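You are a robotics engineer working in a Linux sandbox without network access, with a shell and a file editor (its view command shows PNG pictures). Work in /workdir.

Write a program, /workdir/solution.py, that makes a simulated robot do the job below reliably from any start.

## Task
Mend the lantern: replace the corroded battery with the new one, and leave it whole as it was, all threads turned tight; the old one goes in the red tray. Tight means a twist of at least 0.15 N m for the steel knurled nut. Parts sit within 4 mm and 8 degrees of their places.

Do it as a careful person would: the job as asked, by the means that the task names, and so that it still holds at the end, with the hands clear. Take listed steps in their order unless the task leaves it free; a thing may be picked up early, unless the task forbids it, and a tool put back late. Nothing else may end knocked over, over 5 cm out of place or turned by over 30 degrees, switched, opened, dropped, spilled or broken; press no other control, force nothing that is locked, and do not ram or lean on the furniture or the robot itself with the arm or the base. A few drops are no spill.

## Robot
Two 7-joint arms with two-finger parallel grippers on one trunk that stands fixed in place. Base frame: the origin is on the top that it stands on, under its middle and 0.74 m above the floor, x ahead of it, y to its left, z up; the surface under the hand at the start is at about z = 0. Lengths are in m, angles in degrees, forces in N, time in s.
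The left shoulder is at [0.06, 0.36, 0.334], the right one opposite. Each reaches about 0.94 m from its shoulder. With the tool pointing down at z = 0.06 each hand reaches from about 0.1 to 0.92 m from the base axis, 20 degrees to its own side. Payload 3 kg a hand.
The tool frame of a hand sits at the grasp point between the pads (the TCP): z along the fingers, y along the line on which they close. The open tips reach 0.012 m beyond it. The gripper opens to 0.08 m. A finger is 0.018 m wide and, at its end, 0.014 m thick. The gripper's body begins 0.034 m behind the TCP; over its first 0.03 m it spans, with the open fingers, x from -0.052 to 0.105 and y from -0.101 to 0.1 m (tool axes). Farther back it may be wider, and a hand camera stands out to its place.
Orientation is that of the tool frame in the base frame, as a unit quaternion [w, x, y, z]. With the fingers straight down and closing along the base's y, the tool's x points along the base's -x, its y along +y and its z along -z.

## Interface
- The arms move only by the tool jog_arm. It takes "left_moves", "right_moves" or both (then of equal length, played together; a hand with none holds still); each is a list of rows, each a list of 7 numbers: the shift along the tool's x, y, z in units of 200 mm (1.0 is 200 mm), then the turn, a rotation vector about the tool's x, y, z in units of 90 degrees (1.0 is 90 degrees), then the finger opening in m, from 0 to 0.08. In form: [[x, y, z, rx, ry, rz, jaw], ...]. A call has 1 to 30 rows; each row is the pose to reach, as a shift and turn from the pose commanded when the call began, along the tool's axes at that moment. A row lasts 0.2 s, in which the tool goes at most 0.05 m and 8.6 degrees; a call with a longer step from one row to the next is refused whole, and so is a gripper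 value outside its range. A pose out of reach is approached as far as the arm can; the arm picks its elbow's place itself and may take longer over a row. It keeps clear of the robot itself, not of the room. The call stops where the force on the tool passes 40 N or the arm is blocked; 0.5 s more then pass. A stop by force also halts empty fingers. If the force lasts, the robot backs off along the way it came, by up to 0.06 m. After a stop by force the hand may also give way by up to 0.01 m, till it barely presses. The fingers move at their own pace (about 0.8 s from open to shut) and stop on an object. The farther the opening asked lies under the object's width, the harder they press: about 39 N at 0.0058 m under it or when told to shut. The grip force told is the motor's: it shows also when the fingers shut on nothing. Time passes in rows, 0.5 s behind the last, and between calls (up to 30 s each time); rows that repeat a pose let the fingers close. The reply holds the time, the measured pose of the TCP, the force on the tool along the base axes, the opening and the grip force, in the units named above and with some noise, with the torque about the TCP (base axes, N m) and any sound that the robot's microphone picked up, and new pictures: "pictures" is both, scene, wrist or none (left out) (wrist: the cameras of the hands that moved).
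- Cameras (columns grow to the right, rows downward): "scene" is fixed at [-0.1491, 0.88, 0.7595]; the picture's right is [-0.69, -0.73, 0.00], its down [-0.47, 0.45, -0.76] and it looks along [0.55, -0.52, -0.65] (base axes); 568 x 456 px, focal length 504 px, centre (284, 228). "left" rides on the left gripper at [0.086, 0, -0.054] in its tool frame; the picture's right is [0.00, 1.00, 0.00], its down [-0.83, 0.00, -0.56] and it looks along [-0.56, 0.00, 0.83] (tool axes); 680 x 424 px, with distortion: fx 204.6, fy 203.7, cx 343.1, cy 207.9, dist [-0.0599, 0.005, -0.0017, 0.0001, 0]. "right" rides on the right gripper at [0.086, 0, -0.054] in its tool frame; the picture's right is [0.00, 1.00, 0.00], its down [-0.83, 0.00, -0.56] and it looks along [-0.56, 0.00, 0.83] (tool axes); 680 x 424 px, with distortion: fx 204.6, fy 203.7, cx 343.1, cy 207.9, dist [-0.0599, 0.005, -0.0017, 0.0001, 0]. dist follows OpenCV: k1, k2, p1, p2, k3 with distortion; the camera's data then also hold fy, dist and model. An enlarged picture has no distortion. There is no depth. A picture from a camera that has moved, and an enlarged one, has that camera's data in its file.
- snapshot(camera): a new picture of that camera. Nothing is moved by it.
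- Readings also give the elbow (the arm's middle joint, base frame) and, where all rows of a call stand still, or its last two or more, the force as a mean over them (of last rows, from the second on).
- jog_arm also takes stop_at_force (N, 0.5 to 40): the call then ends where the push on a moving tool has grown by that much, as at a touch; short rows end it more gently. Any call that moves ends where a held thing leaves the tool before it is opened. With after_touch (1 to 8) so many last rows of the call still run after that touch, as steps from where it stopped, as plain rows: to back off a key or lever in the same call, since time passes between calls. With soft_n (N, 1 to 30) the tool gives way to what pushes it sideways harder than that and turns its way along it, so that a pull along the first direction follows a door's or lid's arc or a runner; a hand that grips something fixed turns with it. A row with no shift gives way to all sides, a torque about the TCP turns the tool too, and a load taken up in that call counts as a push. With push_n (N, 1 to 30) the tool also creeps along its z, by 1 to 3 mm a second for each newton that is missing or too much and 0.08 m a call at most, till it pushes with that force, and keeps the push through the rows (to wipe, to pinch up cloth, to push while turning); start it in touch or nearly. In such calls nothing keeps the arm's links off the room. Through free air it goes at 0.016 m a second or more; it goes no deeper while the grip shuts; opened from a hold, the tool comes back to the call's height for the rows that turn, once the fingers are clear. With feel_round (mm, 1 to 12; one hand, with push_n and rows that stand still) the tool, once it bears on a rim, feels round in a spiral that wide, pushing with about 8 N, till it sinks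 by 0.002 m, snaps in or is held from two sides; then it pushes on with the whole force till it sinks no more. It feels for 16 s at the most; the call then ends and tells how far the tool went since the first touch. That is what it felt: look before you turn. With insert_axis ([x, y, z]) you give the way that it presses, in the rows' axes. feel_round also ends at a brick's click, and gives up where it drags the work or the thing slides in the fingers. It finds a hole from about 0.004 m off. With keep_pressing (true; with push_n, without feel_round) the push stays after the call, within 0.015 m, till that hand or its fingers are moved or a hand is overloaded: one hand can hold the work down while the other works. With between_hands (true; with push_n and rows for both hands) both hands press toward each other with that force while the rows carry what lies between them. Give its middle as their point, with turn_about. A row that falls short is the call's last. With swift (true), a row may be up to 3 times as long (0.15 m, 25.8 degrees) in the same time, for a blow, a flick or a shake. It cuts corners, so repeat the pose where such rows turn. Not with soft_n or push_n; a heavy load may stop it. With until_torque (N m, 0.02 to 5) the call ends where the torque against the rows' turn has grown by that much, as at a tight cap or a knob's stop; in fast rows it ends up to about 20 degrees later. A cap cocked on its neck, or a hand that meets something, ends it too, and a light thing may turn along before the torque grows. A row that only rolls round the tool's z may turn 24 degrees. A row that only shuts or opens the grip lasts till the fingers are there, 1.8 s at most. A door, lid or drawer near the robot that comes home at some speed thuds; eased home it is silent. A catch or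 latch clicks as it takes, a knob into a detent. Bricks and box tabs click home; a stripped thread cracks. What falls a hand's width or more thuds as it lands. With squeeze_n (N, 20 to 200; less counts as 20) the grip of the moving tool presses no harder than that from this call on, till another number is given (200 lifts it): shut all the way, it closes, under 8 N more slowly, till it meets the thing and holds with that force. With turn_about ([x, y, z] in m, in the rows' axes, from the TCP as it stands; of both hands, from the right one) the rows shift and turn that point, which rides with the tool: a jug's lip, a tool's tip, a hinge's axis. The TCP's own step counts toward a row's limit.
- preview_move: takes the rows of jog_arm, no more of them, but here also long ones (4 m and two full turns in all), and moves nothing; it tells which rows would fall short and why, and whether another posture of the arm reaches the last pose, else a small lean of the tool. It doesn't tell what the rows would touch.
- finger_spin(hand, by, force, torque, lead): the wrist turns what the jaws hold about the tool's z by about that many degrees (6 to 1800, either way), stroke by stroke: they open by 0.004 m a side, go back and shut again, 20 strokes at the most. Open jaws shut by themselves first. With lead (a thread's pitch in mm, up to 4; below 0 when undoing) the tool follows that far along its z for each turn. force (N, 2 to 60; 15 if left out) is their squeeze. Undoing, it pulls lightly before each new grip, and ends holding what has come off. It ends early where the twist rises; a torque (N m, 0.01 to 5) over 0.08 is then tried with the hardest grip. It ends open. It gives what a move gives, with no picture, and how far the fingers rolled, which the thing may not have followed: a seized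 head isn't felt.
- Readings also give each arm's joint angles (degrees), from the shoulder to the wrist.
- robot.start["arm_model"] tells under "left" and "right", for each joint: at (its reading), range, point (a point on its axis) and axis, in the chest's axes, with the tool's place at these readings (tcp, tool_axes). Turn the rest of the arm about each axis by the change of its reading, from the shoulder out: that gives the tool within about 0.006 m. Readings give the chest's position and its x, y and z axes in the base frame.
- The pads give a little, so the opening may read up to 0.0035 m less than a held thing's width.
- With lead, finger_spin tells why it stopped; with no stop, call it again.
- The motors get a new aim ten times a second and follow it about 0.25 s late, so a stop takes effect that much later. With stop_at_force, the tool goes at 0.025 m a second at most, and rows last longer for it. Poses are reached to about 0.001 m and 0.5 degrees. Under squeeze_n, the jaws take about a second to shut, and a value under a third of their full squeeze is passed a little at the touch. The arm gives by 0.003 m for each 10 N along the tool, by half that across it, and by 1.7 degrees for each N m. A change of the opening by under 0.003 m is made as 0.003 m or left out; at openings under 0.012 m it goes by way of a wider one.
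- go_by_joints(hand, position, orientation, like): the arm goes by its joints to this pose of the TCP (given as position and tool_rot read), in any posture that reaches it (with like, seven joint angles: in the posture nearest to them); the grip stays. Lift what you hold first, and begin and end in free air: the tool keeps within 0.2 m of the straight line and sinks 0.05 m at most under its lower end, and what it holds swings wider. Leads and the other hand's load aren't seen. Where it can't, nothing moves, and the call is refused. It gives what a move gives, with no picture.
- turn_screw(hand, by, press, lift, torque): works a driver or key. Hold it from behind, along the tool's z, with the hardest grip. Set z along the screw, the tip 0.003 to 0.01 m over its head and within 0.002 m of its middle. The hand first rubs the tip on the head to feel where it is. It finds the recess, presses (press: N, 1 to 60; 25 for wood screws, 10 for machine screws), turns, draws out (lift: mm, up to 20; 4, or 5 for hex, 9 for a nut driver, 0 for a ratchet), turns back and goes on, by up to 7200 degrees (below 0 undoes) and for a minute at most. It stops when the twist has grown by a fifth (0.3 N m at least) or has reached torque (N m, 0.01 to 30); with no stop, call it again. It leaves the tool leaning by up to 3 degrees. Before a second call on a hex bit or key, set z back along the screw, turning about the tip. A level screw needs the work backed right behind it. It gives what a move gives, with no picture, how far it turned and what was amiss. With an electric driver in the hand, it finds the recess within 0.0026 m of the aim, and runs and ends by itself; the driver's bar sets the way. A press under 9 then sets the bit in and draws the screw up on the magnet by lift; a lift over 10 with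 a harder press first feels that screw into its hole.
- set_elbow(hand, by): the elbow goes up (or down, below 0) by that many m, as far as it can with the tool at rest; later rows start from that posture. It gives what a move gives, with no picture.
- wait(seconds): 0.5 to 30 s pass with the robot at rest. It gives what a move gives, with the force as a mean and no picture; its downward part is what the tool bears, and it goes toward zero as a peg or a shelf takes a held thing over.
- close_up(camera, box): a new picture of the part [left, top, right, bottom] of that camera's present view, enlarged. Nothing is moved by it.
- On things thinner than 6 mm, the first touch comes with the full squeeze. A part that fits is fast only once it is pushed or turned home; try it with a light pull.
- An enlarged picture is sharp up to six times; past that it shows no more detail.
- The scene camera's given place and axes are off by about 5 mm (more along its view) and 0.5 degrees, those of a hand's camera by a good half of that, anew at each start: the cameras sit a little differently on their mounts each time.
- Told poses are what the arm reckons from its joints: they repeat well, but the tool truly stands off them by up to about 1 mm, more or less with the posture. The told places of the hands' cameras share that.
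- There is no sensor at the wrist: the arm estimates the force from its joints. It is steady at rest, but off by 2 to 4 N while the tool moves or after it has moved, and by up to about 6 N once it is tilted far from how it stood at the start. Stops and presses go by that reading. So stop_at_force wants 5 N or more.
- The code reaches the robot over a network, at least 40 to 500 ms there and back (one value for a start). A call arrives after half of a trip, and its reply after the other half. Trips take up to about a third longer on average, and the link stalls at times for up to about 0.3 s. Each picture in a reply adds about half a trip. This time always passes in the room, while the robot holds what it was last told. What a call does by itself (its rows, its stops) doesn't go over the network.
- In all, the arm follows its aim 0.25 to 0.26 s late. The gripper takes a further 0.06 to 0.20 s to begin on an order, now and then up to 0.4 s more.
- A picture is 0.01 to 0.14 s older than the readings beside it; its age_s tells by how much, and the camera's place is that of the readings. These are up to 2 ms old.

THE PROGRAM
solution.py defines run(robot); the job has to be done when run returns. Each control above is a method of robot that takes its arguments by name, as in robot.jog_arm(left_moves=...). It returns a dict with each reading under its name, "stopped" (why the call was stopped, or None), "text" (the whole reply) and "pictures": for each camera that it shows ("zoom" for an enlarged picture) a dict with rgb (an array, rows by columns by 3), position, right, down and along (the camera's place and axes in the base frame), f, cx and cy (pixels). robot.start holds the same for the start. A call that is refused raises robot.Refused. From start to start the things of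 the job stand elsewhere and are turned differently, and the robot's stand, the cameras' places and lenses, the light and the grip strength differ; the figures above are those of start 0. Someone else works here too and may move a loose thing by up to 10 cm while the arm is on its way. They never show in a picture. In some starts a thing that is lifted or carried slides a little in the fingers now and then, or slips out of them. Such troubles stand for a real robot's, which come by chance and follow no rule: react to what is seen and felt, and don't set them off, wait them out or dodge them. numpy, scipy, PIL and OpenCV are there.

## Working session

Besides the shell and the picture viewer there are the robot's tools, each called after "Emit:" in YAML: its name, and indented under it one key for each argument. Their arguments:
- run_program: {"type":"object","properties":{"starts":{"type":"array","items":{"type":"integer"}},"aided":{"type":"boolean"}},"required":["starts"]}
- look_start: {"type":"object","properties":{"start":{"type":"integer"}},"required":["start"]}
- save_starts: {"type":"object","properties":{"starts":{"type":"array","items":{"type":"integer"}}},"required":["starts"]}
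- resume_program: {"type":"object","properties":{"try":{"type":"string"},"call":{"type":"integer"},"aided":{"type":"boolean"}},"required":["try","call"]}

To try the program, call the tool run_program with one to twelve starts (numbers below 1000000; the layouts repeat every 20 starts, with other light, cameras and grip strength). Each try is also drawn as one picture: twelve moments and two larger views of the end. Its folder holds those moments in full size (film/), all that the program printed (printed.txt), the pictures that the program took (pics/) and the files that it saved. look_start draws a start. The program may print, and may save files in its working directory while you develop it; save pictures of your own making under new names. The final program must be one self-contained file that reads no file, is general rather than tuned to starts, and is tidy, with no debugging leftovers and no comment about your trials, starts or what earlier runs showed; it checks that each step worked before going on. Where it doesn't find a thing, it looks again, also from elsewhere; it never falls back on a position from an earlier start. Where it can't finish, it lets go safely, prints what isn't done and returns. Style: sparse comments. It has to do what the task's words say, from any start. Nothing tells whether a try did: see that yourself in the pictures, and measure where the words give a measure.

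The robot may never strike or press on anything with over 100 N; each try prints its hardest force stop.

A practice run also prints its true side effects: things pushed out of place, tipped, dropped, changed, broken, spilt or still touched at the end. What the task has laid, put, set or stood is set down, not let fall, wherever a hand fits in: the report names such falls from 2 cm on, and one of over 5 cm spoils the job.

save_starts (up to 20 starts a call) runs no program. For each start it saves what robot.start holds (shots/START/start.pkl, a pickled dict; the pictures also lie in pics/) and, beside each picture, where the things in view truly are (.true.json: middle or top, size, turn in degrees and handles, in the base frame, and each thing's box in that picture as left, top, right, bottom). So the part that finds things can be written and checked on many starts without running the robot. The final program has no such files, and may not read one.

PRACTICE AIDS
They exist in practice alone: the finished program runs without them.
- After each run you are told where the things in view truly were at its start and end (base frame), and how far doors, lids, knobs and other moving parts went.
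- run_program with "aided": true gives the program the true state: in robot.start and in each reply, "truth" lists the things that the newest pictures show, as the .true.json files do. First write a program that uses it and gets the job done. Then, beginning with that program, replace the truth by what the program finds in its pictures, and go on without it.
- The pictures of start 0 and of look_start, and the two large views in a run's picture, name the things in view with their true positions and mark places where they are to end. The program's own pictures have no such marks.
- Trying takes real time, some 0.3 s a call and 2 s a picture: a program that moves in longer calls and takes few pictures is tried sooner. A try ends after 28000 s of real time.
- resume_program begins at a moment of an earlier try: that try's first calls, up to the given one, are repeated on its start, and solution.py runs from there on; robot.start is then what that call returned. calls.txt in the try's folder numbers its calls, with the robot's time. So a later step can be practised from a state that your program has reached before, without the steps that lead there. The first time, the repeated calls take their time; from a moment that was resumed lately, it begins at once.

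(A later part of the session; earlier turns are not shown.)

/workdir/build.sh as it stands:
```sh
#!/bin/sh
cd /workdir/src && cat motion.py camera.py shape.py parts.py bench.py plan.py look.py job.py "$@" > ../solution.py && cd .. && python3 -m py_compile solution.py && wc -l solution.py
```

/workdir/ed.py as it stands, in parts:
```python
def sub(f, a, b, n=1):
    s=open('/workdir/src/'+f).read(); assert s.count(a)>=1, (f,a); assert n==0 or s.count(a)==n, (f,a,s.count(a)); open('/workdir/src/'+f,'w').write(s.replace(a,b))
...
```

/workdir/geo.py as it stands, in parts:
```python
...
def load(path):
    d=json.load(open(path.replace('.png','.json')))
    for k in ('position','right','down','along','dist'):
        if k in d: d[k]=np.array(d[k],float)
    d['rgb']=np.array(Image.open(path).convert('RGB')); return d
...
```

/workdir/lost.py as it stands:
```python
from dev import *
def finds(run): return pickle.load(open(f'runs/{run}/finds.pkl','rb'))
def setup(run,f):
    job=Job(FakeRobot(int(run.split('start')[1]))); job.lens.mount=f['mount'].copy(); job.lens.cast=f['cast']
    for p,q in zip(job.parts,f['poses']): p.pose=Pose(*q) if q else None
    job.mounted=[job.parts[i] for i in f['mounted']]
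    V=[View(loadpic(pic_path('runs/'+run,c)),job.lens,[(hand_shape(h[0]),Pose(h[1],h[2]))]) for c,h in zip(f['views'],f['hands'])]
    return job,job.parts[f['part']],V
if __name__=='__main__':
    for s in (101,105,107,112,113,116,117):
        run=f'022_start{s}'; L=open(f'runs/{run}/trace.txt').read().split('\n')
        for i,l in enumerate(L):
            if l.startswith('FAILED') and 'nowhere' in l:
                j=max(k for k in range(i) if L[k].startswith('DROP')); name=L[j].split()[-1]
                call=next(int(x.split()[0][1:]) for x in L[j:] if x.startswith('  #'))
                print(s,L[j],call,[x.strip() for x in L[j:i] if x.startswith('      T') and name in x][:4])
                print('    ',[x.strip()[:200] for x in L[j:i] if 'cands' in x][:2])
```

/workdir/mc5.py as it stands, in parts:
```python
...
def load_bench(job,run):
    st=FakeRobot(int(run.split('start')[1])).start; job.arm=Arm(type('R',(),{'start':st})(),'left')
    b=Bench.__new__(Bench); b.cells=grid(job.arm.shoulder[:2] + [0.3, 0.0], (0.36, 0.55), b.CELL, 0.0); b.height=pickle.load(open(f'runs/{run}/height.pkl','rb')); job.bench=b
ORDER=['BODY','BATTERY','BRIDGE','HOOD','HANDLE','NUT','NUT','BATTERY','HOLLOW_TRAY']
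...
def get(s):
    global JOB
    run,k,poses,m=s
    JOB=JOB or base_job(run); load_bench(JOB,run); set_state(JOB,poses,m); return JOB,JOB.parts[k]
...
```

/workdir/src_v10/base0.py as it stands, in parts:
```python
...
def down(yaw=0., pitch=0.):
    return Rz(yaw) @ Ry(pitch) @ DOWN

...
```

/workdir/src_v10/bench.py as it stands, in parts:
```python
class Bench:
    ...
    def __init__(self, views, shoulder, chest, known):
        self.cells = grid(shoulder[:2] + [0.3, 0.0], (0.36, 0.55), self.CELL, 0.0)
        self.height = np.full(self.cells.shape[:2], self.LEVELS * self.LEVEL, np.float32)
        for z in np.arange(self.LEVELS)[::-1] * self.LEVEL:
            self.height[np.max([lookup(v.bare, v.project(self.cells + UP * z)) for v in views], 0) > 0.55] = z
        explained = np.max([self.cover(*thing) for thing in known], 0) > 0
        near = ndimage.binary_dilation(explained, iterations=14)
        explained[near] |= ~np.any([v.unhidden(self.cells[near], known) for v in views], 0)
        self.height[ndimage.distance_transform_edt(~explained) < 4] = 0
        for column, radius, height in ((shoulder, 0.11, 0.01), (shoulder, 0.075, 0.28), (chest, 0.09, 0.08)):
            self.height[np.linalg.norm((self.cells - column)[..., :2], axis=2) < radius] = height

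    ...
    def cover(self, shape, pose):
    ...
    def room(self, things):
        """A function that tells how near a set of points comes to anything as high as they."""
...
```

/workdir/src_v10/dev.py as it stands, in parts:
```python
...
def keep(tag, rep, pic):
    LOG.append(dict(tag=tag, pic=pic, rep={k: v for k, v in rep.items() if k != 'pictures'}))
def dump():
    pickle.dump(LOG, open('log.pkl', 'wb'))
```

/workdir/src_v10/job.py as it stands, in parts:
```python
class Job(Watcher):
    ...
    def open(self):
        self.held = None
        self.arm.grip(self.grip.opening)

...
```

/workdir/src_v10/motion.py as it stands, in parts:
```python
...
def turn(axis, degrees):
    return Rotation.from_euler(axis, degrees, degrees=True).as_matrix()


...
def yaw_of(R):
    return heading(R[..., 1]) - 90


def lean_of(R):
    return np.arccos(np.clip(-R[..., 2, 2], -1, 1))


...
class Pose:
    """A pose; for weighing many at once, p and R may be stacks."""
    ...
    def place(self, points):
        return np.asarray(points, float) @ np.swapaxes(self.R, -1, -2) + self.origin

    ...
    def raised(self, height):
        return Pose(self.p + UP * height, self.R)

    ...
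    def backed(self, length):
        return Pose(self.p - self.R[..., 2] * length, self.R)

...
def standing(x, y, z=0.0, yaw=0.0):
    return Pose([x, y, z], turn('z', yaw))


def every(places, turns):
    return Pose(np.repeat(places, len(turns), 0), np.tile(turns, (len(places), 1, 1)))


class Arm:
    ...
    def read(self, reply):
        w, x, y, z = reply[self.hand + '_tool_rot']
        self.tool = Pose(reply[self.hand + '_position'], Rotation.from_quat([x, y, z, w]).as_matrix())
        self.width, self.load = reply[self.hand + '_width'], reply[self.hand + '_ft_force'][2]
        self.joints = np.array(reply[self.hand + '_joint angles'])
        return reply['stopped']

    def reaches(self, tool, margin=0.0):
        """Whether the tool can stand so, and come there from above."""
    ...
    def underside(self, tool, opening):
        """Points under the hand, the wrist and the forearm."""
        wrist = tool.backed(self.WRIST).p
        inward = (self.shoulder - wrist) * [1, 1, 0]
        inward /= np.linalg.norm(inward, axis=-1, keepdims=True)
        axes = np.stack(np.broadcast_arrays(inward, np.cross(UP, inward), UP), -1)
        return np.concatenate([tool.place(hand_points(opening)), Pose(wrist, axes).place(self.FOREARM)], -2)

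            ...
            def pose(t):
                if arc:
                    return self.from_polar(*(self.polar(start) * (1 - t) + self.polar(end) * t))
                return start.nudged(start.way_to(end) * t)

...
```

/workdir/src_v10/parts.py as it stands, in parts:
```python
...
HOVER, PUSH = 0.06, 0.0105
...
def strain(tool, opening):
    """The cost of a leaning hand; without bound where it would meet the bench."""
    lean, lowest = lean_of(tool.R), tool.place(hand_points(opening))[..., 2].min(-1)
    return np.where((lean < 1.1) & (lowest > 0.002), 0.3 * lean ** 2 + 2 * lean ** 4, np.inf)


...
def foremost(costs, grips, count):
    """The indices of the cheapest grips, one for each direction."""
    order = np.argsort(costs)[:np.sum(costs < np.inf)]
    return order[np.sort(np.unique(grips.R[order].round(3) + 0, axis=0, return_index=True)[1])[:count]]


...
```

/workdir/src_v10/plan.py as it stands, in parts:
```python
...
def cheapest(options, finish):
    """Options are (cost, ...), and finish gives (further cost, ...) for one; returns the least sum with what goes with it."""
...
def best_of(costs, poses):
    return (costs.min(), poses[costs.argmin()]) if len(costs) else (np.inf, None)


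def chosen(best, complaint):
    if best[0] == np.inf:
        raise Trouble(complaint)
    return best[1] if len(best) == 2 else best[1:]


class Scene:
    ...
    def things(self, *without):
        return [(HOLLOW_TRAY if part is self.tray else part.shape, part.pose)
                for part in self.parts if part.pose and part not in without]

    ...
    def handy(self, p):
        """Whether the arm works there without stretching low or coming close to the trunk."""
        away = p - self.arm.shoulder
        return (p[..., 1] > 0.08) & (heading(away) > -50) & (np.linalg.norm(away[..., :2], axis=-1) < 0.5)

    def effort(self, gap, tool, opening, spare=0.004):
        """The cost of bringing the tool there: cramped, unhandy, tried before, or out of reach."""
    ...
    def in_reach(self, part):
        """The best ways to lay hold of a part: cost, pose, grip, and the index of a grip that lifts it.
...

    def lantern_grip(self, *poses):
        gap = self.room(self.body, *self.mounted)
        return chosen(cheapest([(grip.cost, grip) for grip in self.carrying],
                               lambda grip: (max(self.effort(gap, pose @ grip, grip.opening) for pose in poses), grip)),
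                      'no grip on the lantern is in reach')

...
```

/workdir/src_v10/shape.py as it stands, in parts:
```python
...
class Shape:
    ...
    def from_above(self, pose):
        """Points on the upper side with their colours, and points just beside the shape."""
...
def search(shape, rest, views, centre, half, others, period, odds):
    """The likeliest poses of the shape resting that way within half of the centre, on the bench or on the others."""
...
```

View /workdir/v/a.png

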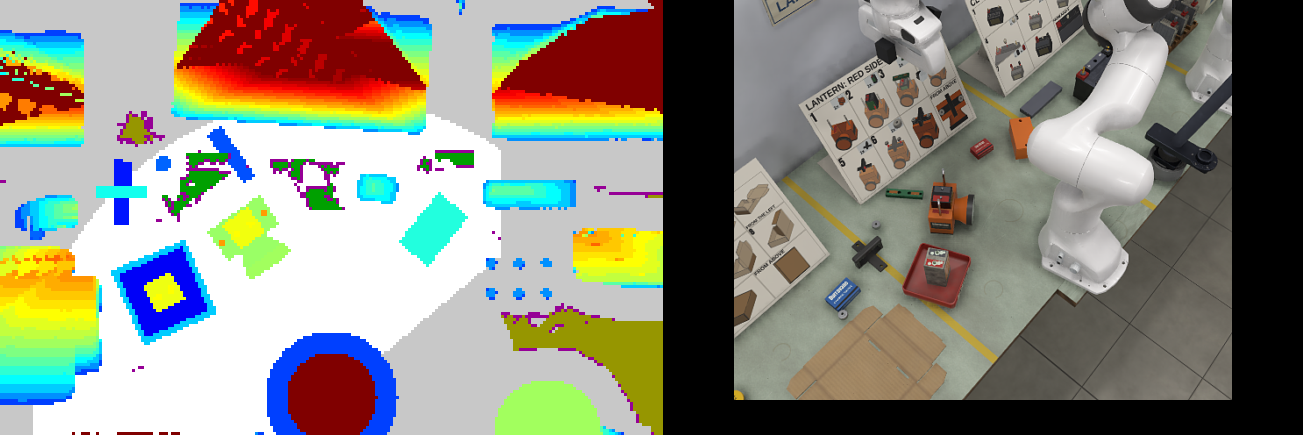

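```bash
cd /workdir && cat > t46.py <<'EOF'
from t24 import *
run='047_start281'
F=[f for f in finds(run) if f['call']>451][1]
job,part,V=setup(run,F); load_bench(job,run)
part.pose=standing(0.464,0.5265,0,-143.8)
gap=job.room(part)
for o in job.in_reach(part): print('%.2f'%o[0],(o[2].p*1000).round(),'lean %.0f'%np.degrees(lean_of(o[2].R)),'yaw %.0f'%yaw_of((part.pose@o[2]).R),o[3])
for yaw in (0,180):
  print('yaw',yaw)
  for pitch in (-30,-20,-10,0,10,20,30,40):
    row=[]
    for x in range(-40,41,8):
        t=part.pose@Pose([x/1000,0,0.0145],down(yaw,pitch))
        g=min(gap(job.arm.underside(p,0.0314)) for p in (t,t.backed(HOVER)))
        row.append('%3.0f%s'%(g*1000,' ' if job.arm.reaches(t,0.004) else 'x'))
    print('%4d'%pitch,' '.join(row))
EOF
python3 t46.py; ls mc*.py; tail -32 mc13.py | cut -c1-200
```

```text
9.02 [20.  0. 16.] lean 10 yaw -144 1263
yaw 0
 -30  -2   -2   -2   -2   -2   -2   -2   -2   -2   -2   -2 
 -20  -2   -2   -2   -2   -2   -2   -2   -2   -2   -2   -2 
 -10  -2   -2   -2   -2   -2   -2   -2   -2   -2   -2   -2 
   0  -2   -2   -2   -2   -2   -2   -2   -2   -2   -2   -2 
  10  -2   -2   -2   -2   -2   -2   -2   -2   -2   -2   -2 
  20  -2   -2   -2   -2   -2   -2   -2   -2   -2x  -2x  -2x
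  30  -2x  -2x  -2x  -2x  -2x  -2x  -2x  -2x  -2x  -2x  -2x
  40  -2x  -2x  -2x  -2x  -2x  -2x  -2x  -2x  -2x  -2x  -2x
yaw 180
 -30  -2x  -2x  -2x  -2x  -2x  -2x  -2x  -2x  -2x  -2x  -2x
 -20  -2   -2   -2   -2   -2   -2   -2   -2   -2x  -2x  -2x
 -10  -2   -2   -2   -2   -2   -2   -2   -2   -2   -2   -2 
   0  -2   -2   -2   -2   -2   -2   -2   -2   -2   -2   -2 
  10  -2   -2   -2   -2   -2   -2   -2   -2   -2   -2   -2 
  20  -2   -2   -2   -2   -2   -2   -2   -2   -2   -2   -2 
  30  -2   -2   -2   -2   -2   -2   -2   -2   -2   -2   -2 
  40  -2   -2   -2   -2   -2   -2   -2   -2   -2   -2   -2 
mc.py
mc10.py
mc11.py
mc12.py
mc13.py
mc2.py
mc3.py
mc4.py
mc5.py
mc6.py
mc7.py
mc8.py
mc9.py
from mc12 import *
import mc12
from mc9 import first, RUNS
def play(run):
    job,_=get(first(run)); rng=np.random.default_rng(int(run[-3:])); job.tried=[]; job.kept_free=[]; bad=[]; n=0
    def drops(part,m):
        nonlocal n
        keep=part.pose; h=np.max([job.bench.height,*[job.bench.cover(*t) for t in job.things(part)]],0); got=0
        while got<m:
            rest=part.rests[rng.integers(1,3) if part is job.new else 0 if rng.random()<0.35 else rng.integers(1,len(part.rests))]
            part.pose=standing(*(keep.p[:2]+rng.normal(0,0.035,2)),0,rng.uniform(0,360))@rest
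            if np.any(h[job.bench.cover(part.shape,part.pose)>0]>0): continue
            got+=1; n+=1
            if not job.in_reach(part): bad.append((run,job.parts.index(part),[(p.pose.p,p.pose.R) for p in job.parts],[job.parts.index(p) for p in job.mounted]))
        part.pose=keep
    for part in (*job.nuts,job.handle,job.hood,job.bridge):
        part.pose=job.free_place(part,part.grip,part.grip.opening)[1]; job.mounted.remove(part)
    job.old.pose=job.tray_place(job.old,job.old.grip,job.old.grip.opening)[1]; job.mounted.remove(job.old); job.log=[]
    job.set_right(job.new)
    for part in (job.new,job.bridge,job.hood,job.handle,*job.nuts[::-1]):
        drops(part,6); part.pose=job.seat(part); job.mounted.append(part)
    return n,bad
if __name__=='__main__':
    P=Pool(2); O=P.map(play,RUNS); bad=[b for _,B in O for b in B]; print(sum(n for n,_ in O),len(bad),flush=True); pickle.dump(bad,open('B13.pkl','wb'))
    for s,r in zip(bad,P.imap(mc12.test,bad)): print(s[0],s[2][s[1]][0][:2].round(2),*r,flush=True)
```

```bash
cd /workdir && head -30 mc12.py | cut -c1-220; grep -n -A9 "^def get" mc5.py | cut -c1-200; grep -n -A8 "^def first\|^RUNS" mc9.py | cut -c1-200 | head -20
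```

```text
from mc10 import *
import mc5
def lift(self,part,grip): self.held,self.grip,self.hold=part,grip,grip.inverse(); self.place=part.pose,part.pose; self.log.append('L'+part.name[:2])
def set_down(self,rel,rest): self.held.pose=rest; self.held=None
def square_up(self,part,g):
    tool=part.pose@g; y=tool.R[:,1]; self.tried.append(tool); self.log.append('K')
    sk=min((0,15,-15,30,-30),key=lambda k:-max(np.abs((turn('z',k)@part.pose.R).T@y))if part not in self.nuts or abs((part.pose.R.T@y)[2])>0.7 else abs((turn('z',k)@part.pose.R)[:,2]@y))
    c=Pose(tool.p); part.pose=c.turned(sk)@c.inverse()@part.pose
def approach(self,part,grip): self.grip=grip
def carry_lantern(self,pose): self.put_lantern(pose); self.log.append('ML')
for f in (lift,set_down,square_up,approach,carry_lantern): setattr(Job,f.__name__,f)
Job.examine=lambda *a:True; Job.watch=Job.recover=lambda *a:None
def test(s):
    job,part=get(s); job.log=[]; job.tried=[]; job.home=job.body.pose; job.kept_free=[]; t=time.process_time()
    if s[1] in (5,6): job.tight=[job.parts[11-s[1]]]
    for k in range(2):
        try: job.pick_up(part); return 'ok',part.name,job.log,round(time.process_time()-t)
        except Trouble as e: r=str(e)
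    return r,part.name,job.log,round(time.process_time()-t)
if __name__=='__main__':
    bad,T=pickle.load(open('B10.pkl','rb'))
    L=[s for s in bad if s[1] not in (5,6)]+[end_state(s) for s in bad if s[1] in (5,6)][::2]
    for r in Pool(2).imap(test,L): print(*r,flush=True)
41:def get(s):
42-    global JOB
43-    run,k,poses,m=s
44-    JOB=JOB or base_job(run); load_bench(JOB,run); set_state(JOB,poses,m); return JOB,JOB.parts[k]
45-def chain(s):
46-    job,part=get(s); log=[]
47-    for n in range(8):
48-        t=time.process_time()
49-        try: g,place=job.next_grip(part)
50-        except Trouble: return ('park%d' if job.in_reach(part) else 'reach%d')%n,log
3:RUNS=[f'028_start{k}' for k in range(140,152)]+[f'025_start{k}' for k in range(132,138)]+[f'022_start{k}' for k in (118,119) if glob.glob(f'runs/022_start{k}')]
4:def first(run):
5-    F=pickle.load(open(f'runs/{run}/fits.pkl','rb'))
6-    f=next(f for f in F if f['by']=='see' and f['shape']=='NUT' and len(f['others'])==8)
7-    poses=[(p,R) for _,p,R in f['others']]; poses.insert(5,f['out']); return run,5,poses,(1,2,3,4,5,6)
8-def drops(job,part,rng,n=6):
9-    keep=part.pose; h=np.max([job.bench.height,*[job.bench.cover(*t) for t in job.things(part)]],0); out=[]
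10-    while len(out)<n:
11-        rest=part.rests[rng.integers(1,3) if part is job.new else 0 if rng.random()<0.35 else rng.integers(1,len(part.rests))]
12-        part.pose=standing(*(keep.p[:2]+rng.normal(0,0.035,2)),0,rng.uniform(0,360))@rest
```

```bash
cd /workdir && sed -n 10,40p mc5.py | cut -c1-200; cat > mc14.py <<'EOF'
from mc5 import *
import collections
def last_states(run):
    F=pickle.load(open(f'runs/{run}/fits.pkl','rb')); out={}
    for f in F:
        if f['by']!='sight' or len(f['others'])!=8: continue
        names=[o[0] for o in f['others']]
        ks=[k for k in range(2,8) if ORDER[k]==f['shape'] and ORDER[:k]+ORDER[k+1:]==names]
        if not ks: continue
        k=ks[-1]; poses=[(p,R) for _,p,R in f['others']]; P=Pose(*f['out']); P=standing(*P.p[:2],0,P.yaw); poses.insert(k,(P.p,P.R))
        m=tuple(i for i in range(1,8) if np.linalg.norm((poses[i][0]-poses[0][0])[:2])<0.05)
        out[k,m]=(run,k,poses,m)
    return list(out.values())
def moved(s,n=12):
    job,part=get(s); rng=np.random.default_rng(int(s[0][-3:])*10+s[1]); keep=part.pose; out=[]
    h=ndimage.maximum_filter(np.max([job.bench.height,*[job.bench.cover(*t) for t in job.things(part)]],0),3)
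    for _ in range(200):
        part.pose=standing(*(keep.p+turn('z',rng.uniform(0,360))[:,0]*rng.uniform(0.05,0.1))[:2],0,keep.yaw+rng.normal(0,5))
        if np.any(h[job.bench.cover(part.shape,part.pose)>0]>0): continue
        out.append((s[0],s[1],[(p.pose.p,p.pose.R) for p in job.parts],s[3]))
        if len(out)==n: break
    return out
def rate(s):
    job,part=get(s); job.tried=[]; O=job.in_reach(part)
    if not O: return 'none'
    e=float(job.effort(job.room(part),O[0][1]@O[0][2],O[0][2].opening))
    return ('tight' if e>5 else 'ok')+('K' if O[0][3] is None else '')
def both(s): return [(m,rate(m)) for m in moved(s,8)]
if __name__=='__main__':
    R=[d[5:] for k in ('046','047') for d in sorted(glob.glob(f'runs/{k}_start*'))]
    S=[s for r in R for s in last_states(r)]
    O=[x for o in Pool(2).map(both,S,chunksize=2) for x in o]; pickle.dump(O,open('M14.pkl','wb'))
    C=collections.defaultdict(collections.Counter)
    for m,r in O: C[ORDER[m[1]]][r]+=1
    for k in C: print(k,dict(C[k]))
EOF
time python3 mc14.py
```

```text
def states(run):
    F=pickle.load(open(f'runs/{run}/fits.pkl','rb')); out={}
    for f in F:
        if f['by'] not in('see','sight') or len(f['others'])!=8 or f['out'][0][2]>0.003 or f['shape'] in('TRAY',): continue
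        names=[o[0] for o in f['others']]
        ks=[k for k in range(1,8) if ORDER[k]==f['shape'] and ORDER[:k]+ORDER[k+1:]==names]
        if not ks or ks[-1]==1: continue
        k=ks[-1]; poses=[(p,R) for _,p,R in f['others']]; poses.insert(k,f['out'])
        m=tuple(i for i in range(1,8) if np.linalg.norm((poses[i][0]-poses[0][0])[:2])<0.05)
        out[k,m,f['by']=='sight' and 7 not in m and k==7]=(k,poses,m)
    return list(out.values())
def set_state(job,poses,m):
    for p,q in zip(job.parts,poses): p.pose=Pose(*q)
    job.mounted=[job.parts[i] for i in m]; job.tight=[]
def sample(runs,n,seed=0):
    rng=np.random.default_rng(seed); S=[]; job=base_job(runs[0])
    for run in runs:
        load_bench(job,run)
        for k,poses,m in states(run):
            set_state(job,poses,m); part=job.parts[k]; h=np.max([job.bench.height,*[job.bench.cover(*t) for t in job.things(part)]],0)
            a,b=[(q.p-job.arm.shoulder)[:2] for q in (job.body.pose,part.pose)]; got=0
            while got<n:
                t=np.clip(rng.uniform(-0.1,1.25),0,1); r=np.hypot(*a)*(1-t)+np.hypot(*b)*t; an=heading(a)*(1-t)+heading(b)*t
                xy=job.arm.shoulder[:2]+turn('z',an)[:2,0]*r+rng.normal(0,0.04,2)
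                rest=part.rests[0 if rng.random()<(0.1 if k==7 else 0.35) else rng.integers(1,len(part.rests))]
                pose=standing(*xy,0,rng.uniform(0,360))@rest; c=job.bench.cover(part.shape,pose)>0
                if np.all(h[c]<0.0045) and h[c].min()>0: pose=pose.raised(0.004)
                elif np.any(h[c]>0): continue
                P=list(poses); P[k]=(pose.p,pose.R); S.append((run,k,P,m)); got+=1
    return S
JOB=None
BATTERY {'ok': 173, 'okK': 4}
BRIDGE {'ok': 126, 'none': 17, 'tight': 4, 'okK': 30, 'tightK': 6}
HOOD {'none': 19, 'ok': 137, 'okK': 8, 'tightK': 3, 'tight': 1}
HANDLE {'ok': 153, 'okK': 24, 'none': 4, 'tightK': 1, 'tight': 2}
NUT {'ok': 332, 'tight': 18, 'none': 18}
real	2m14.822s
user	3m49.538s
sys	0m36.577s
```

```bash
cd /workdir && cat > t47.py <<'EOF'
from mc14 import *
O=pickle.load(open(sys.argv[1] if len(sys.argv)>1 else 'M14.pkl','rb'))
B=[m for m,r in O if r=='none']
B=[m for m in B if m[1] in(2,3,4)][::2]+[m for m in B if m[1] in (5,6)][::4]
I=[]
for m in B[:25]:
    job,part=get(m)
    h=np.max([job.bench.height,*[job.bench.cover(*t) for t in job.things(part)]],0)
    img=cv2.applyColorMap((np.sqrt(h/0.28)*255).astype(np.uint8),cv2.COLORMAP_JET); img[h==0]=255
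    img[(h==0)&~job.handy(job.bench.cells)]=200
    img[job.bench.cover(part.shape,part.pose)>0]=(255,0,255)
    img=img[20:125,50:200][::-1,::-1].copy(); img[0]=0; img[:,0]=0
    I.append(cv2.resize(img,None,fx=1.8,fy=1.8,interpolation=0))
while len(I)%5: I.append(0*I[0])
cv2.imwrite('v/a.png',np.vstack([np.hstack(I[k:k+5]) for k in range(0,len(I),5)]))
EOF
python3 t47.py
```

```text
(no output)
```

View /workdir/v/a.png

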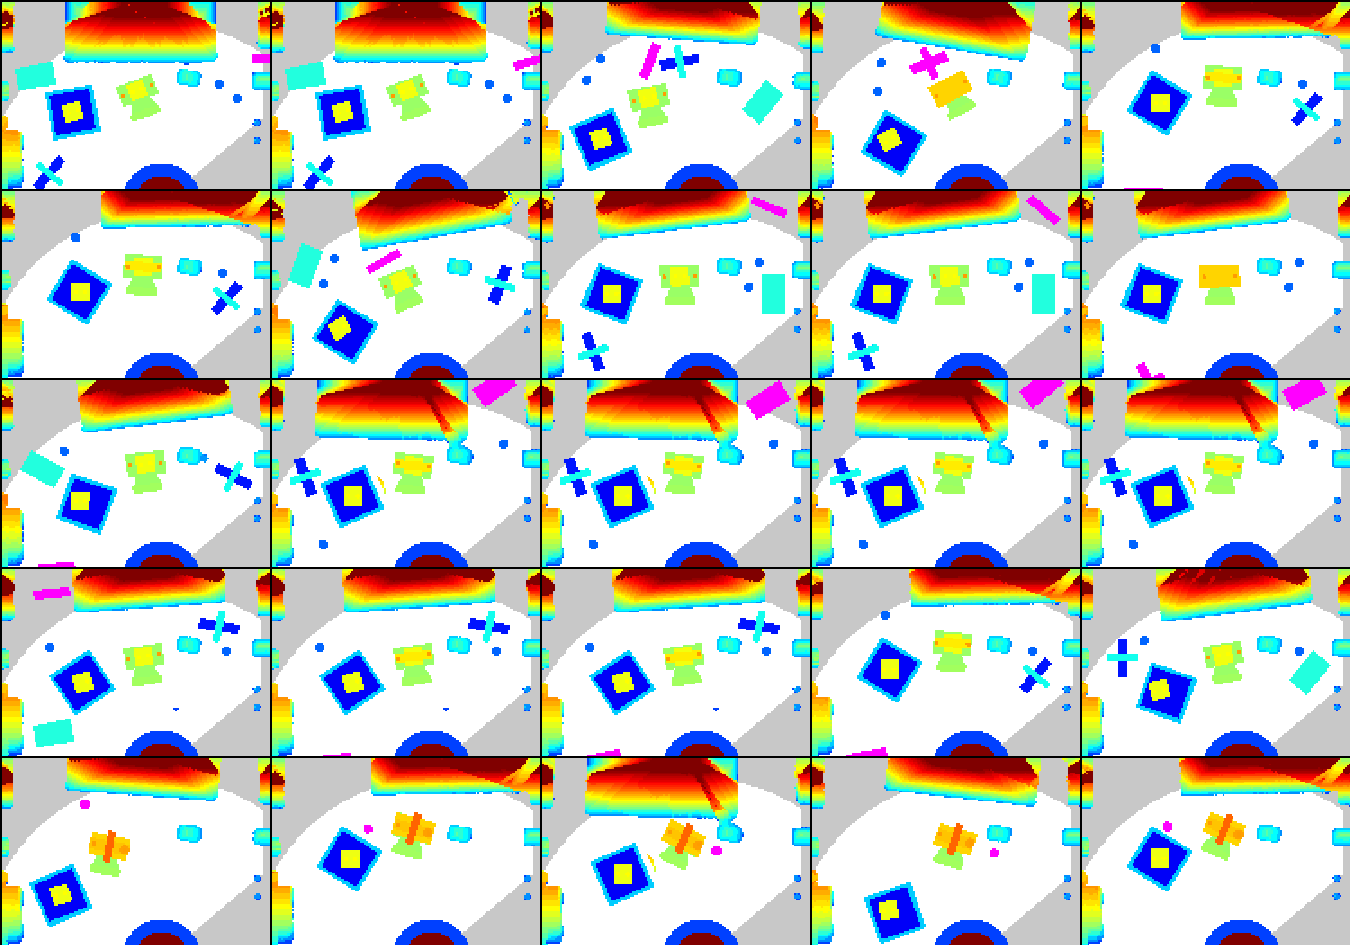

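```bash
cd /workdir && cat > t48.py <<'EOF'
from mc14 import *
import re
out=[]
for d in sorted(glob.glob('runs/0[2-4]*_start*/finds.pkl')):
    run=d.split('/')[1]
    if run<'027': continue
    F=finds(run); L=open(f'runs/{run}/trace.txt').read().split('\n'); C=[(i,l) for i,l in enumerate(L) if l.startswith('    cands')]
    if len(C)!=len(F): continue
    for n,((i,l),f) in enumerate(zip(C,F)):
        if f['half'][0]!=0.13 or f['part'] in (0,8) or not f['poses'][f['part']]: continue
        k=max(j for j in range(i) if L[j].startswith('!!')) if any(x.startswith('!!') for x in L[:i]) else None
        if k is None or not re.search('not where|no grip on|not between',L[k]): continue
        P=Pose(*f['poses'][f['part']])
        if P.R[2,2]<0.999 or P.p[2]>0.003: continue
        last=[x for x in L[:k] if re.match('[A-Z]',x)][-1]
        if last.startswith('SET_DOWN') or n+1>=len(C): continue
        m=re.match(r'    cands (.*) half 0.025 \S+ \[(\S+) (\S+) r(\d) \[(.*?)\]',C[n+1][1])
        if not m or float(m[3])<0.45 or m[4]!='0': continue
        q=np.array(m[5].split(),float)/1000
        job,part=get((run,f['part'],f['poses'],f['mounted'])); part.pose=standing(*q[:2],0,P.yaw)
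        g=job.room(part)(part.pose.place(part.shape.cloud)*[1,1,0])
        out.append('%s %s %s>%s d%.0f g%.0f'%(run[:3]+'/'+run[9:],m[1][:4],(P.p[:2]*100).round().astype(int),(q[:2]*100).round().astype(int),np.linalg.norm((q-P.p)[:2])*1000,g*1000))
print(len(out)); print('\n'.join(' | '.join(out[k:k+3]) for k in range(0,len(out),3)))
job,part=get(('047_start290',2,finds('047_start290')[-1]['poses'],[]))
print((job.bench.height[0:26:2,140:200:4]*100).round().astype(int)); print(job.bench.cells[0,140],job.bench.cells[24,196])
EOF
python3 t48.py
```

```text
27
028/146 nut [36 66]>[43 68] d74 g18 | 029/154 nut [45 60]>[45 60] d2 g69 | 029/158 new  [28 23]>[26 16] d76 g26
031/167 cont [49 17]>[48 26] d95 g32 | 035/177 nut [46 62]>[55 63] d89 g82 | 036/179 nut [41 62]>[48 62] d74 g38
036/180 cont [45 16]>[46 12] d31 g12 | 036/195 hood [31 15]>[26 23] d92 g24 | 036/195 nut [35 23]>[40 37] d147 g-2
036/196 nut [40 67]>[47 64] d76 g40 | 036/199 nut [36 22]>[45 20] d91 g28 | 037/201 cont [41 60]>[42 52] d77 g13
037/204 new  [32 30]>[33 25] d48 g12 | 042/222 nut [45 61]>[41 56] d65 g58 | 042/225 nut [38 61]>[42 67] d74 g47
042/227 nut [42 20]>[36 20] d57 g8 | 043/242 cont [41 54]>[36 49] d74 g18 | 045/236 nut [46 65]>[46 67] d13 g4
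046/262 nut [37 62]>[45 66] d90 g28 | 046/263 hand [37 17]>[33 20] d53 g26 | 046/264 hood [18 66]>[12 67] d60 g18
046/266 nut [43 63]>[35 57] d100 g43 | 046/268 hood [40 69]>[34 69] d56 g8 | 047/272 nut [44 16]>[45 11] d51 g19
047/275 cont [31 16]>[26 22] d78 g38 | 047/278 nut [45 17]>[50 21] d64 g22 | 047/281 cont [42 57]>[46 53] d61 g12
[[ 0 28  0  0 28 28 28 28 28 28 28 28 28 28  0]
 [ 0  0  0  0  0  0  0  0  0  0  0  0  0  0  0]
 [ 0  0  0  0  0  0  0  0  0  0  0  0  0  0  0]
 [ 0  0  0  0  0  0  0  0  0  0  0  0  0  0  0]
 [ 0  0  0  0  0  0  0  0  0  0  0  0  0  0  0]
 [ 0  0  0  0  0  0  0  0  0  0  0  0  0  0  0]
 [ 0  0  0  0  0  0  0  0  0  0  0  0  0  0  0]
 [ 0  0  0  0  0  0  0  0  0  0  0  0  0  0  0]
 [ 0  0  0  0  0  0  0  0  0  0  0  0  0  0  3]
 [ 0  0  0  0  0  0  0  0  0  0  0  0  0  0  4]
 [ 0  0  0  0  0  0  0  0  0  0  0  0  0  0  4]
 [ 0  0  0  0  0  0  0  0  0  0  0  0  2  2  5]
 [ 0  0  0  0  0  0  0  0  0  0  0  0  2  3  6]]
[0.0001 0.51   0.    ] [0.1201 0.79   0.    ]
```

```bash
cd /workdir && cat > t49.py <<'EOF'
from mc14 import *
H=np.array([pickle.load(open(d,'rb')) for d in sorted(glob.glob('runs/04[2367]_start*/height.pkl'))]); print(H.shape)
def col(h):
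    img=cv2.applyColorMap((np.sqrt(h/0.28)*255).astype(np.uint8),cv2.COLORMAP_JET); img[h==0]=255
    return cv2.resize(img[::-1,::-1],None,fx=2,fy=2,interpolation=0)
cv2.imwrite('v/a.png',np.hstack([col(np.percentile(H,p,axis=0)) for p in (20,50,90)]))
EOF
python3 t49.py
```

```text
(46, 145, 221)
```

View /workdir/v/a.png

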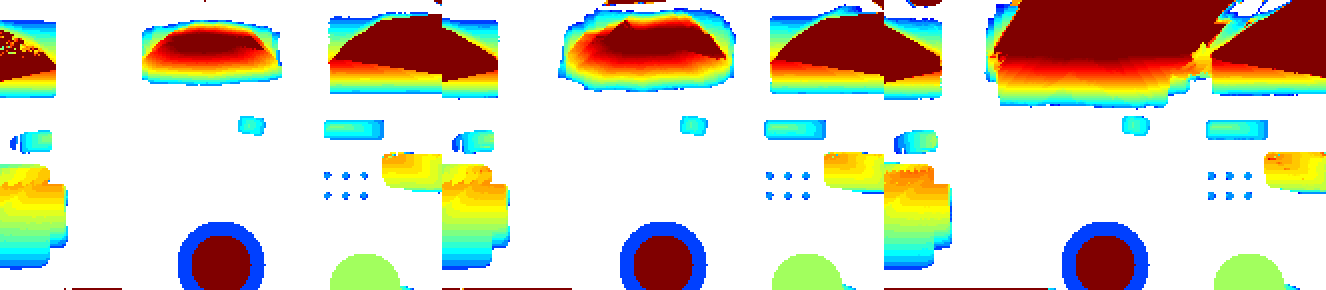

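```bash
cd /workdir && cp -r src src_v11 && cat > e10.py <<'EOF'
from ed import *
sub('bench.py', """        for column, radius, height in (""", """        self.height[:2] = self.LEVEL  # the bench ends behind the shoulder
        for column, radius, height in (""")
sub('plan.py', """    def lantern_grip(self, *poses):
""", """    def dragging(self, part):
        \"\"\"The tool's pose with its tips on a part, and a shift that draws the part to where the fingers get round it.\"\"\"
        gap, top = self.room(part), part.shape.from_above(part.pose)[0]
        top = top[(top[:, 2] > top[:, 2].max() - 0.002) & (top[:, 2] < 0.06)]
        tools = every(top[::len(top) // 12 + 1], [down(*angles) for angles in product(range(0, 360, 15), range(-40, 41, 20))])
        tools = tools.backed(0.012)
        costs = self.effort(gap, tools, 0.0) + strain(tools.raised(0.004), 0.0) + 10 * np.linalg.norm(tools.p - part.middle, axis=1)
        tools, costs = tools[costs < np.inf], costs[costs < np.inf]
        taking = part.taking(part.pose) + part.to_go
        grips = part.grips[foremost(taking, part.grips, 40)]

        def finish(shift):
            way = [Pose(step) for step in np.linspace(0, shift, 6)[1:]]
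            if min(gap((step @ part.pose).place(part.shape.cloud)) for step in way) < 0:
                return np.inf,
            return *best_of(costs + np.max([self.effort(gap, step @ tools, 0.0) for step in way], 0), tools), shift
        shifts = [turn('z', yaw)[:, 0] * length for yaw in range(0, 360, 20) for length in (0.03, 0.06, 0.09, 0.12)]
        return chosen(cheapest([(self.effort(gap, Pose(shift) @ part.pose @ grips, grips.opening).min() + 5 * np.linalg.norm(shift), shift)
                                for shift in shifts], finish), f'the {part.name} is out of reach')

    def lantern_grip(self, *poses):
""")
EOF
python3 e10.py && ./build.sh && sed -i "s#; job.bench=b\$#; b.height[:2]=np.where(np.linalg.norm((b.cells[:2]-job.arm.shoulder)[...,:2],axis=2)<0.075,0.28,0.01); job.bench=b#" mc5.py && cat > mc15.py <<'EOF'
from mc14 import *
def test(a):
    m,r0=a; r=rate(m); job,part=get(m); t=time.process_time()
    if r=='ok': return r,'-',0
    try: tool,shift=job.dragging(part)
    except Trouble: return r,'no',time.process_time()-t
    t=time.process_time()-t; e=float(job.effort(job.room(part),tool,0.0))
    P=list(m[2]); P[m[1]]=(P[m[1]][0]+shift,P[m[1]][1])
    return r,('T' if e>5 else 'D')+rate((m[0],m[1],P,m[3])),t
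if __name__=='__main__':
    O=[a for a in pickle.load(open(sys.argv[1],'rb')) if a[1]!='ok']
    R=Pool(2).map(test,O,chunksize=2); pickle.dump([(a[0],'none') for a,r in zip(O,R) if r[:2]==('none','no')],open('M15.pkl','wb'))
    C=collections.defaultdict(collections.Counter)
    for (m,_),r in zip(O,R): C[ORDER[m[1]],r[0]][r[1]]+=1
    for k in sorted(C): print(*k,dict(C[k]))
    print(np.percentile([r[2] for r in R],[50,90,100]))
EOF
time python3 mc15.py M14.pkl
```

```text
1711 solution.py
BATTERY okK {'no': 4}
BRIDGE none {'Tok': 6, 'no': 5, 'Ttight': 1}
BRIDGE ok {'-': 11}
BRIDGE okK {'Dok': 26}
BRIDGE tight {'Dok': 2, 'Tok': 1, 'DokK': 1}
BRIDGE tightK {'Dok': 3, 'Tok': 1}
HANDLE none {'no': 2}
HANDLE ok {'-': 4}
HANDLE okK {'Dok': 21, 'Tok': 1}
HANDLE tight {'Dok': 2}
HANDLE tightK {'Dok': 1}
HOOD none {'Dok': 9, 'Tok': 1}
HOOD ok {'-': 10}
HOOD okK {'Dok': 8}
HOOD tight {'Dok': 1}
HOOD tightK {'Dok': 2}
NUT none {'no': 6, 'Dok': 9, 'Tok': 3}
NUT tight {'Dok': 11, 'no': 5, 'Tok': 2}
[0.1431 0.2276 0.5156]
real	0m47.105s
user	1m21.392s
sys	0m9.890s
```

```bash
cd /workdir && ls && diff -r src_v11 src; wc -l src/*.py solution.py
```

```text
B10.pkl
B13.pkl
M14.pkl
M15.pkl
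R5.pkl
R5b.pkl
R7.pkl
S.pkl
S5.pkl
W5.pkl
__pycache__
a.out
b.out
ba.out
ba.py
ba_src
build.sh
dev.py
e1.py
e10.py
e2.py
e3.py
e4.py
e5.py
e6.py
e7.py
e8.py
e9.py
ed.py
geo.py
ik.py
kin.py
lost.py
mc.py
mc10.py
mc11.py
mc12.py
mc13.py
mc14.py
mc15.py
mc2.py
mc3.py
mc4.py
mc5.py
mc6.py
mc7.py
mc8.py
mc9.py
mont.py
new.pkl
new2.pkl
pics
pv.py
reach.py
runs
shots
solution.py
src
src_v0
src_v1
src_v10
src_v11
src_v2
src_v3
src_v4
src_v5
src_v6
src_v7
src_v8
src_v9
start0
story.sh
t1.py
t10.py
t11.py
t12.py
t13.py
t14.py
t15.py
t16.py
t17.py
t18.py
t19.py
t2.py
t20.py
t21.py
t22.py
t23.py
t24.py
t25.py
t26.py
t27.py
t28.py
t29.py
t3.out
t3.py
t30.py
t31.py
t32.py
t33.py
t34.py
t35.py
t36.py
t37.py
t38.py
t39.py
t4.py
t40.py
t41.py
t42.py
t43.py
t44.py
t45.py
t46.py
t47.py
t48.py
t49.py
t5.py
t6.py
t7.py
t8.py
t9.py
tab.py
tb.sh
tn.sh
tq.py
tq2.py
tq3.py
tum.py
tv.sh
v
diff -r src_v11/bench.py src/bench.py
15a16
>         self.height[:2] = self.LEVEL  # the bench ends behind the shoulder
diff -r src_v11/plan.py src/plan.py
184a185,204
>     def dragging(self, part):
>         """The tool's pose with its tips on a part, and a shift that draws the part to where the fingers get round it."""
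>         gap, top = self.room(part), part.shape.from_above(part.pose)[0]
>         top = top[(top[:, 2] > top[:, 2].max() - 0.002) & (top[:, 2] < 0.06)]
>         tools = every(top[::len(top) // 12 + 1], [down(*angles) for angles in product(range(0, 360, 15), range(-40, 41, 20))])
>         tools = tools.backed(0.012)
>         costs = self.effort(gap, tools, 0.0) + strain(tools.raised(0.004), 0.0) + 10 * np.linalg.norm(tools.p - part.middle, axis=1)
>         tools, costs = tools[costs < np.inf], costs[costs < np.inf]
>         taking = part.taking(part.pose) + part.to_go
>         grips = part.grips[foremost(taking, part.grips, 40)]
> 
>         def finish(shift):
>             way = [Pose(step) for step in np.linspace(0, shift, 6)[1:]]
>             if min(gap((step @ part.pose).place(part.shape.cloud)) for step in way) < 0:
>                 return np.inf,
>             return *best_of(costs + np.max([self.effort(gap, step @ tools, 0.0) for step in way], 0), tools), shift
>         shifts = [turn('z', yaw)[:, 0] * length for yaw in range(0, 360, 20) for length in (0.03, 0.06, 0.09, 0.12)]
>         return chosen(cheapest([(self.effort(gap, Pose(shift) @ part.pose @ grips, grips.opening).min() + 5 * np.linalg.norm(shift), shift)
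>                                 for shift in shifts], finish), f'the {part.name} is out of reach')
> 
    72 src/base0.py
    58 src/bench.py
   101 src/camera.py
    15 src/dev.py
   462 src/job.py
   170 src/look.py
   209 src/motion.py
   184 src/parts.py
   245 src/plan.py
   282 src/shape.py
   104 src/trace.py
    41 src/x1.py
    19 src/x10.py
    21 src/x11.py
    36 src/x12.py
    34 src/x2.py
    28 src/x3.py
    38 src/x4.py
    20 src/x5.py
    19 src/x6.py
     5 src/x7.py
    17 src/x8.py
    25 src/x9.py
  1711 solution.py
  3916 total
```

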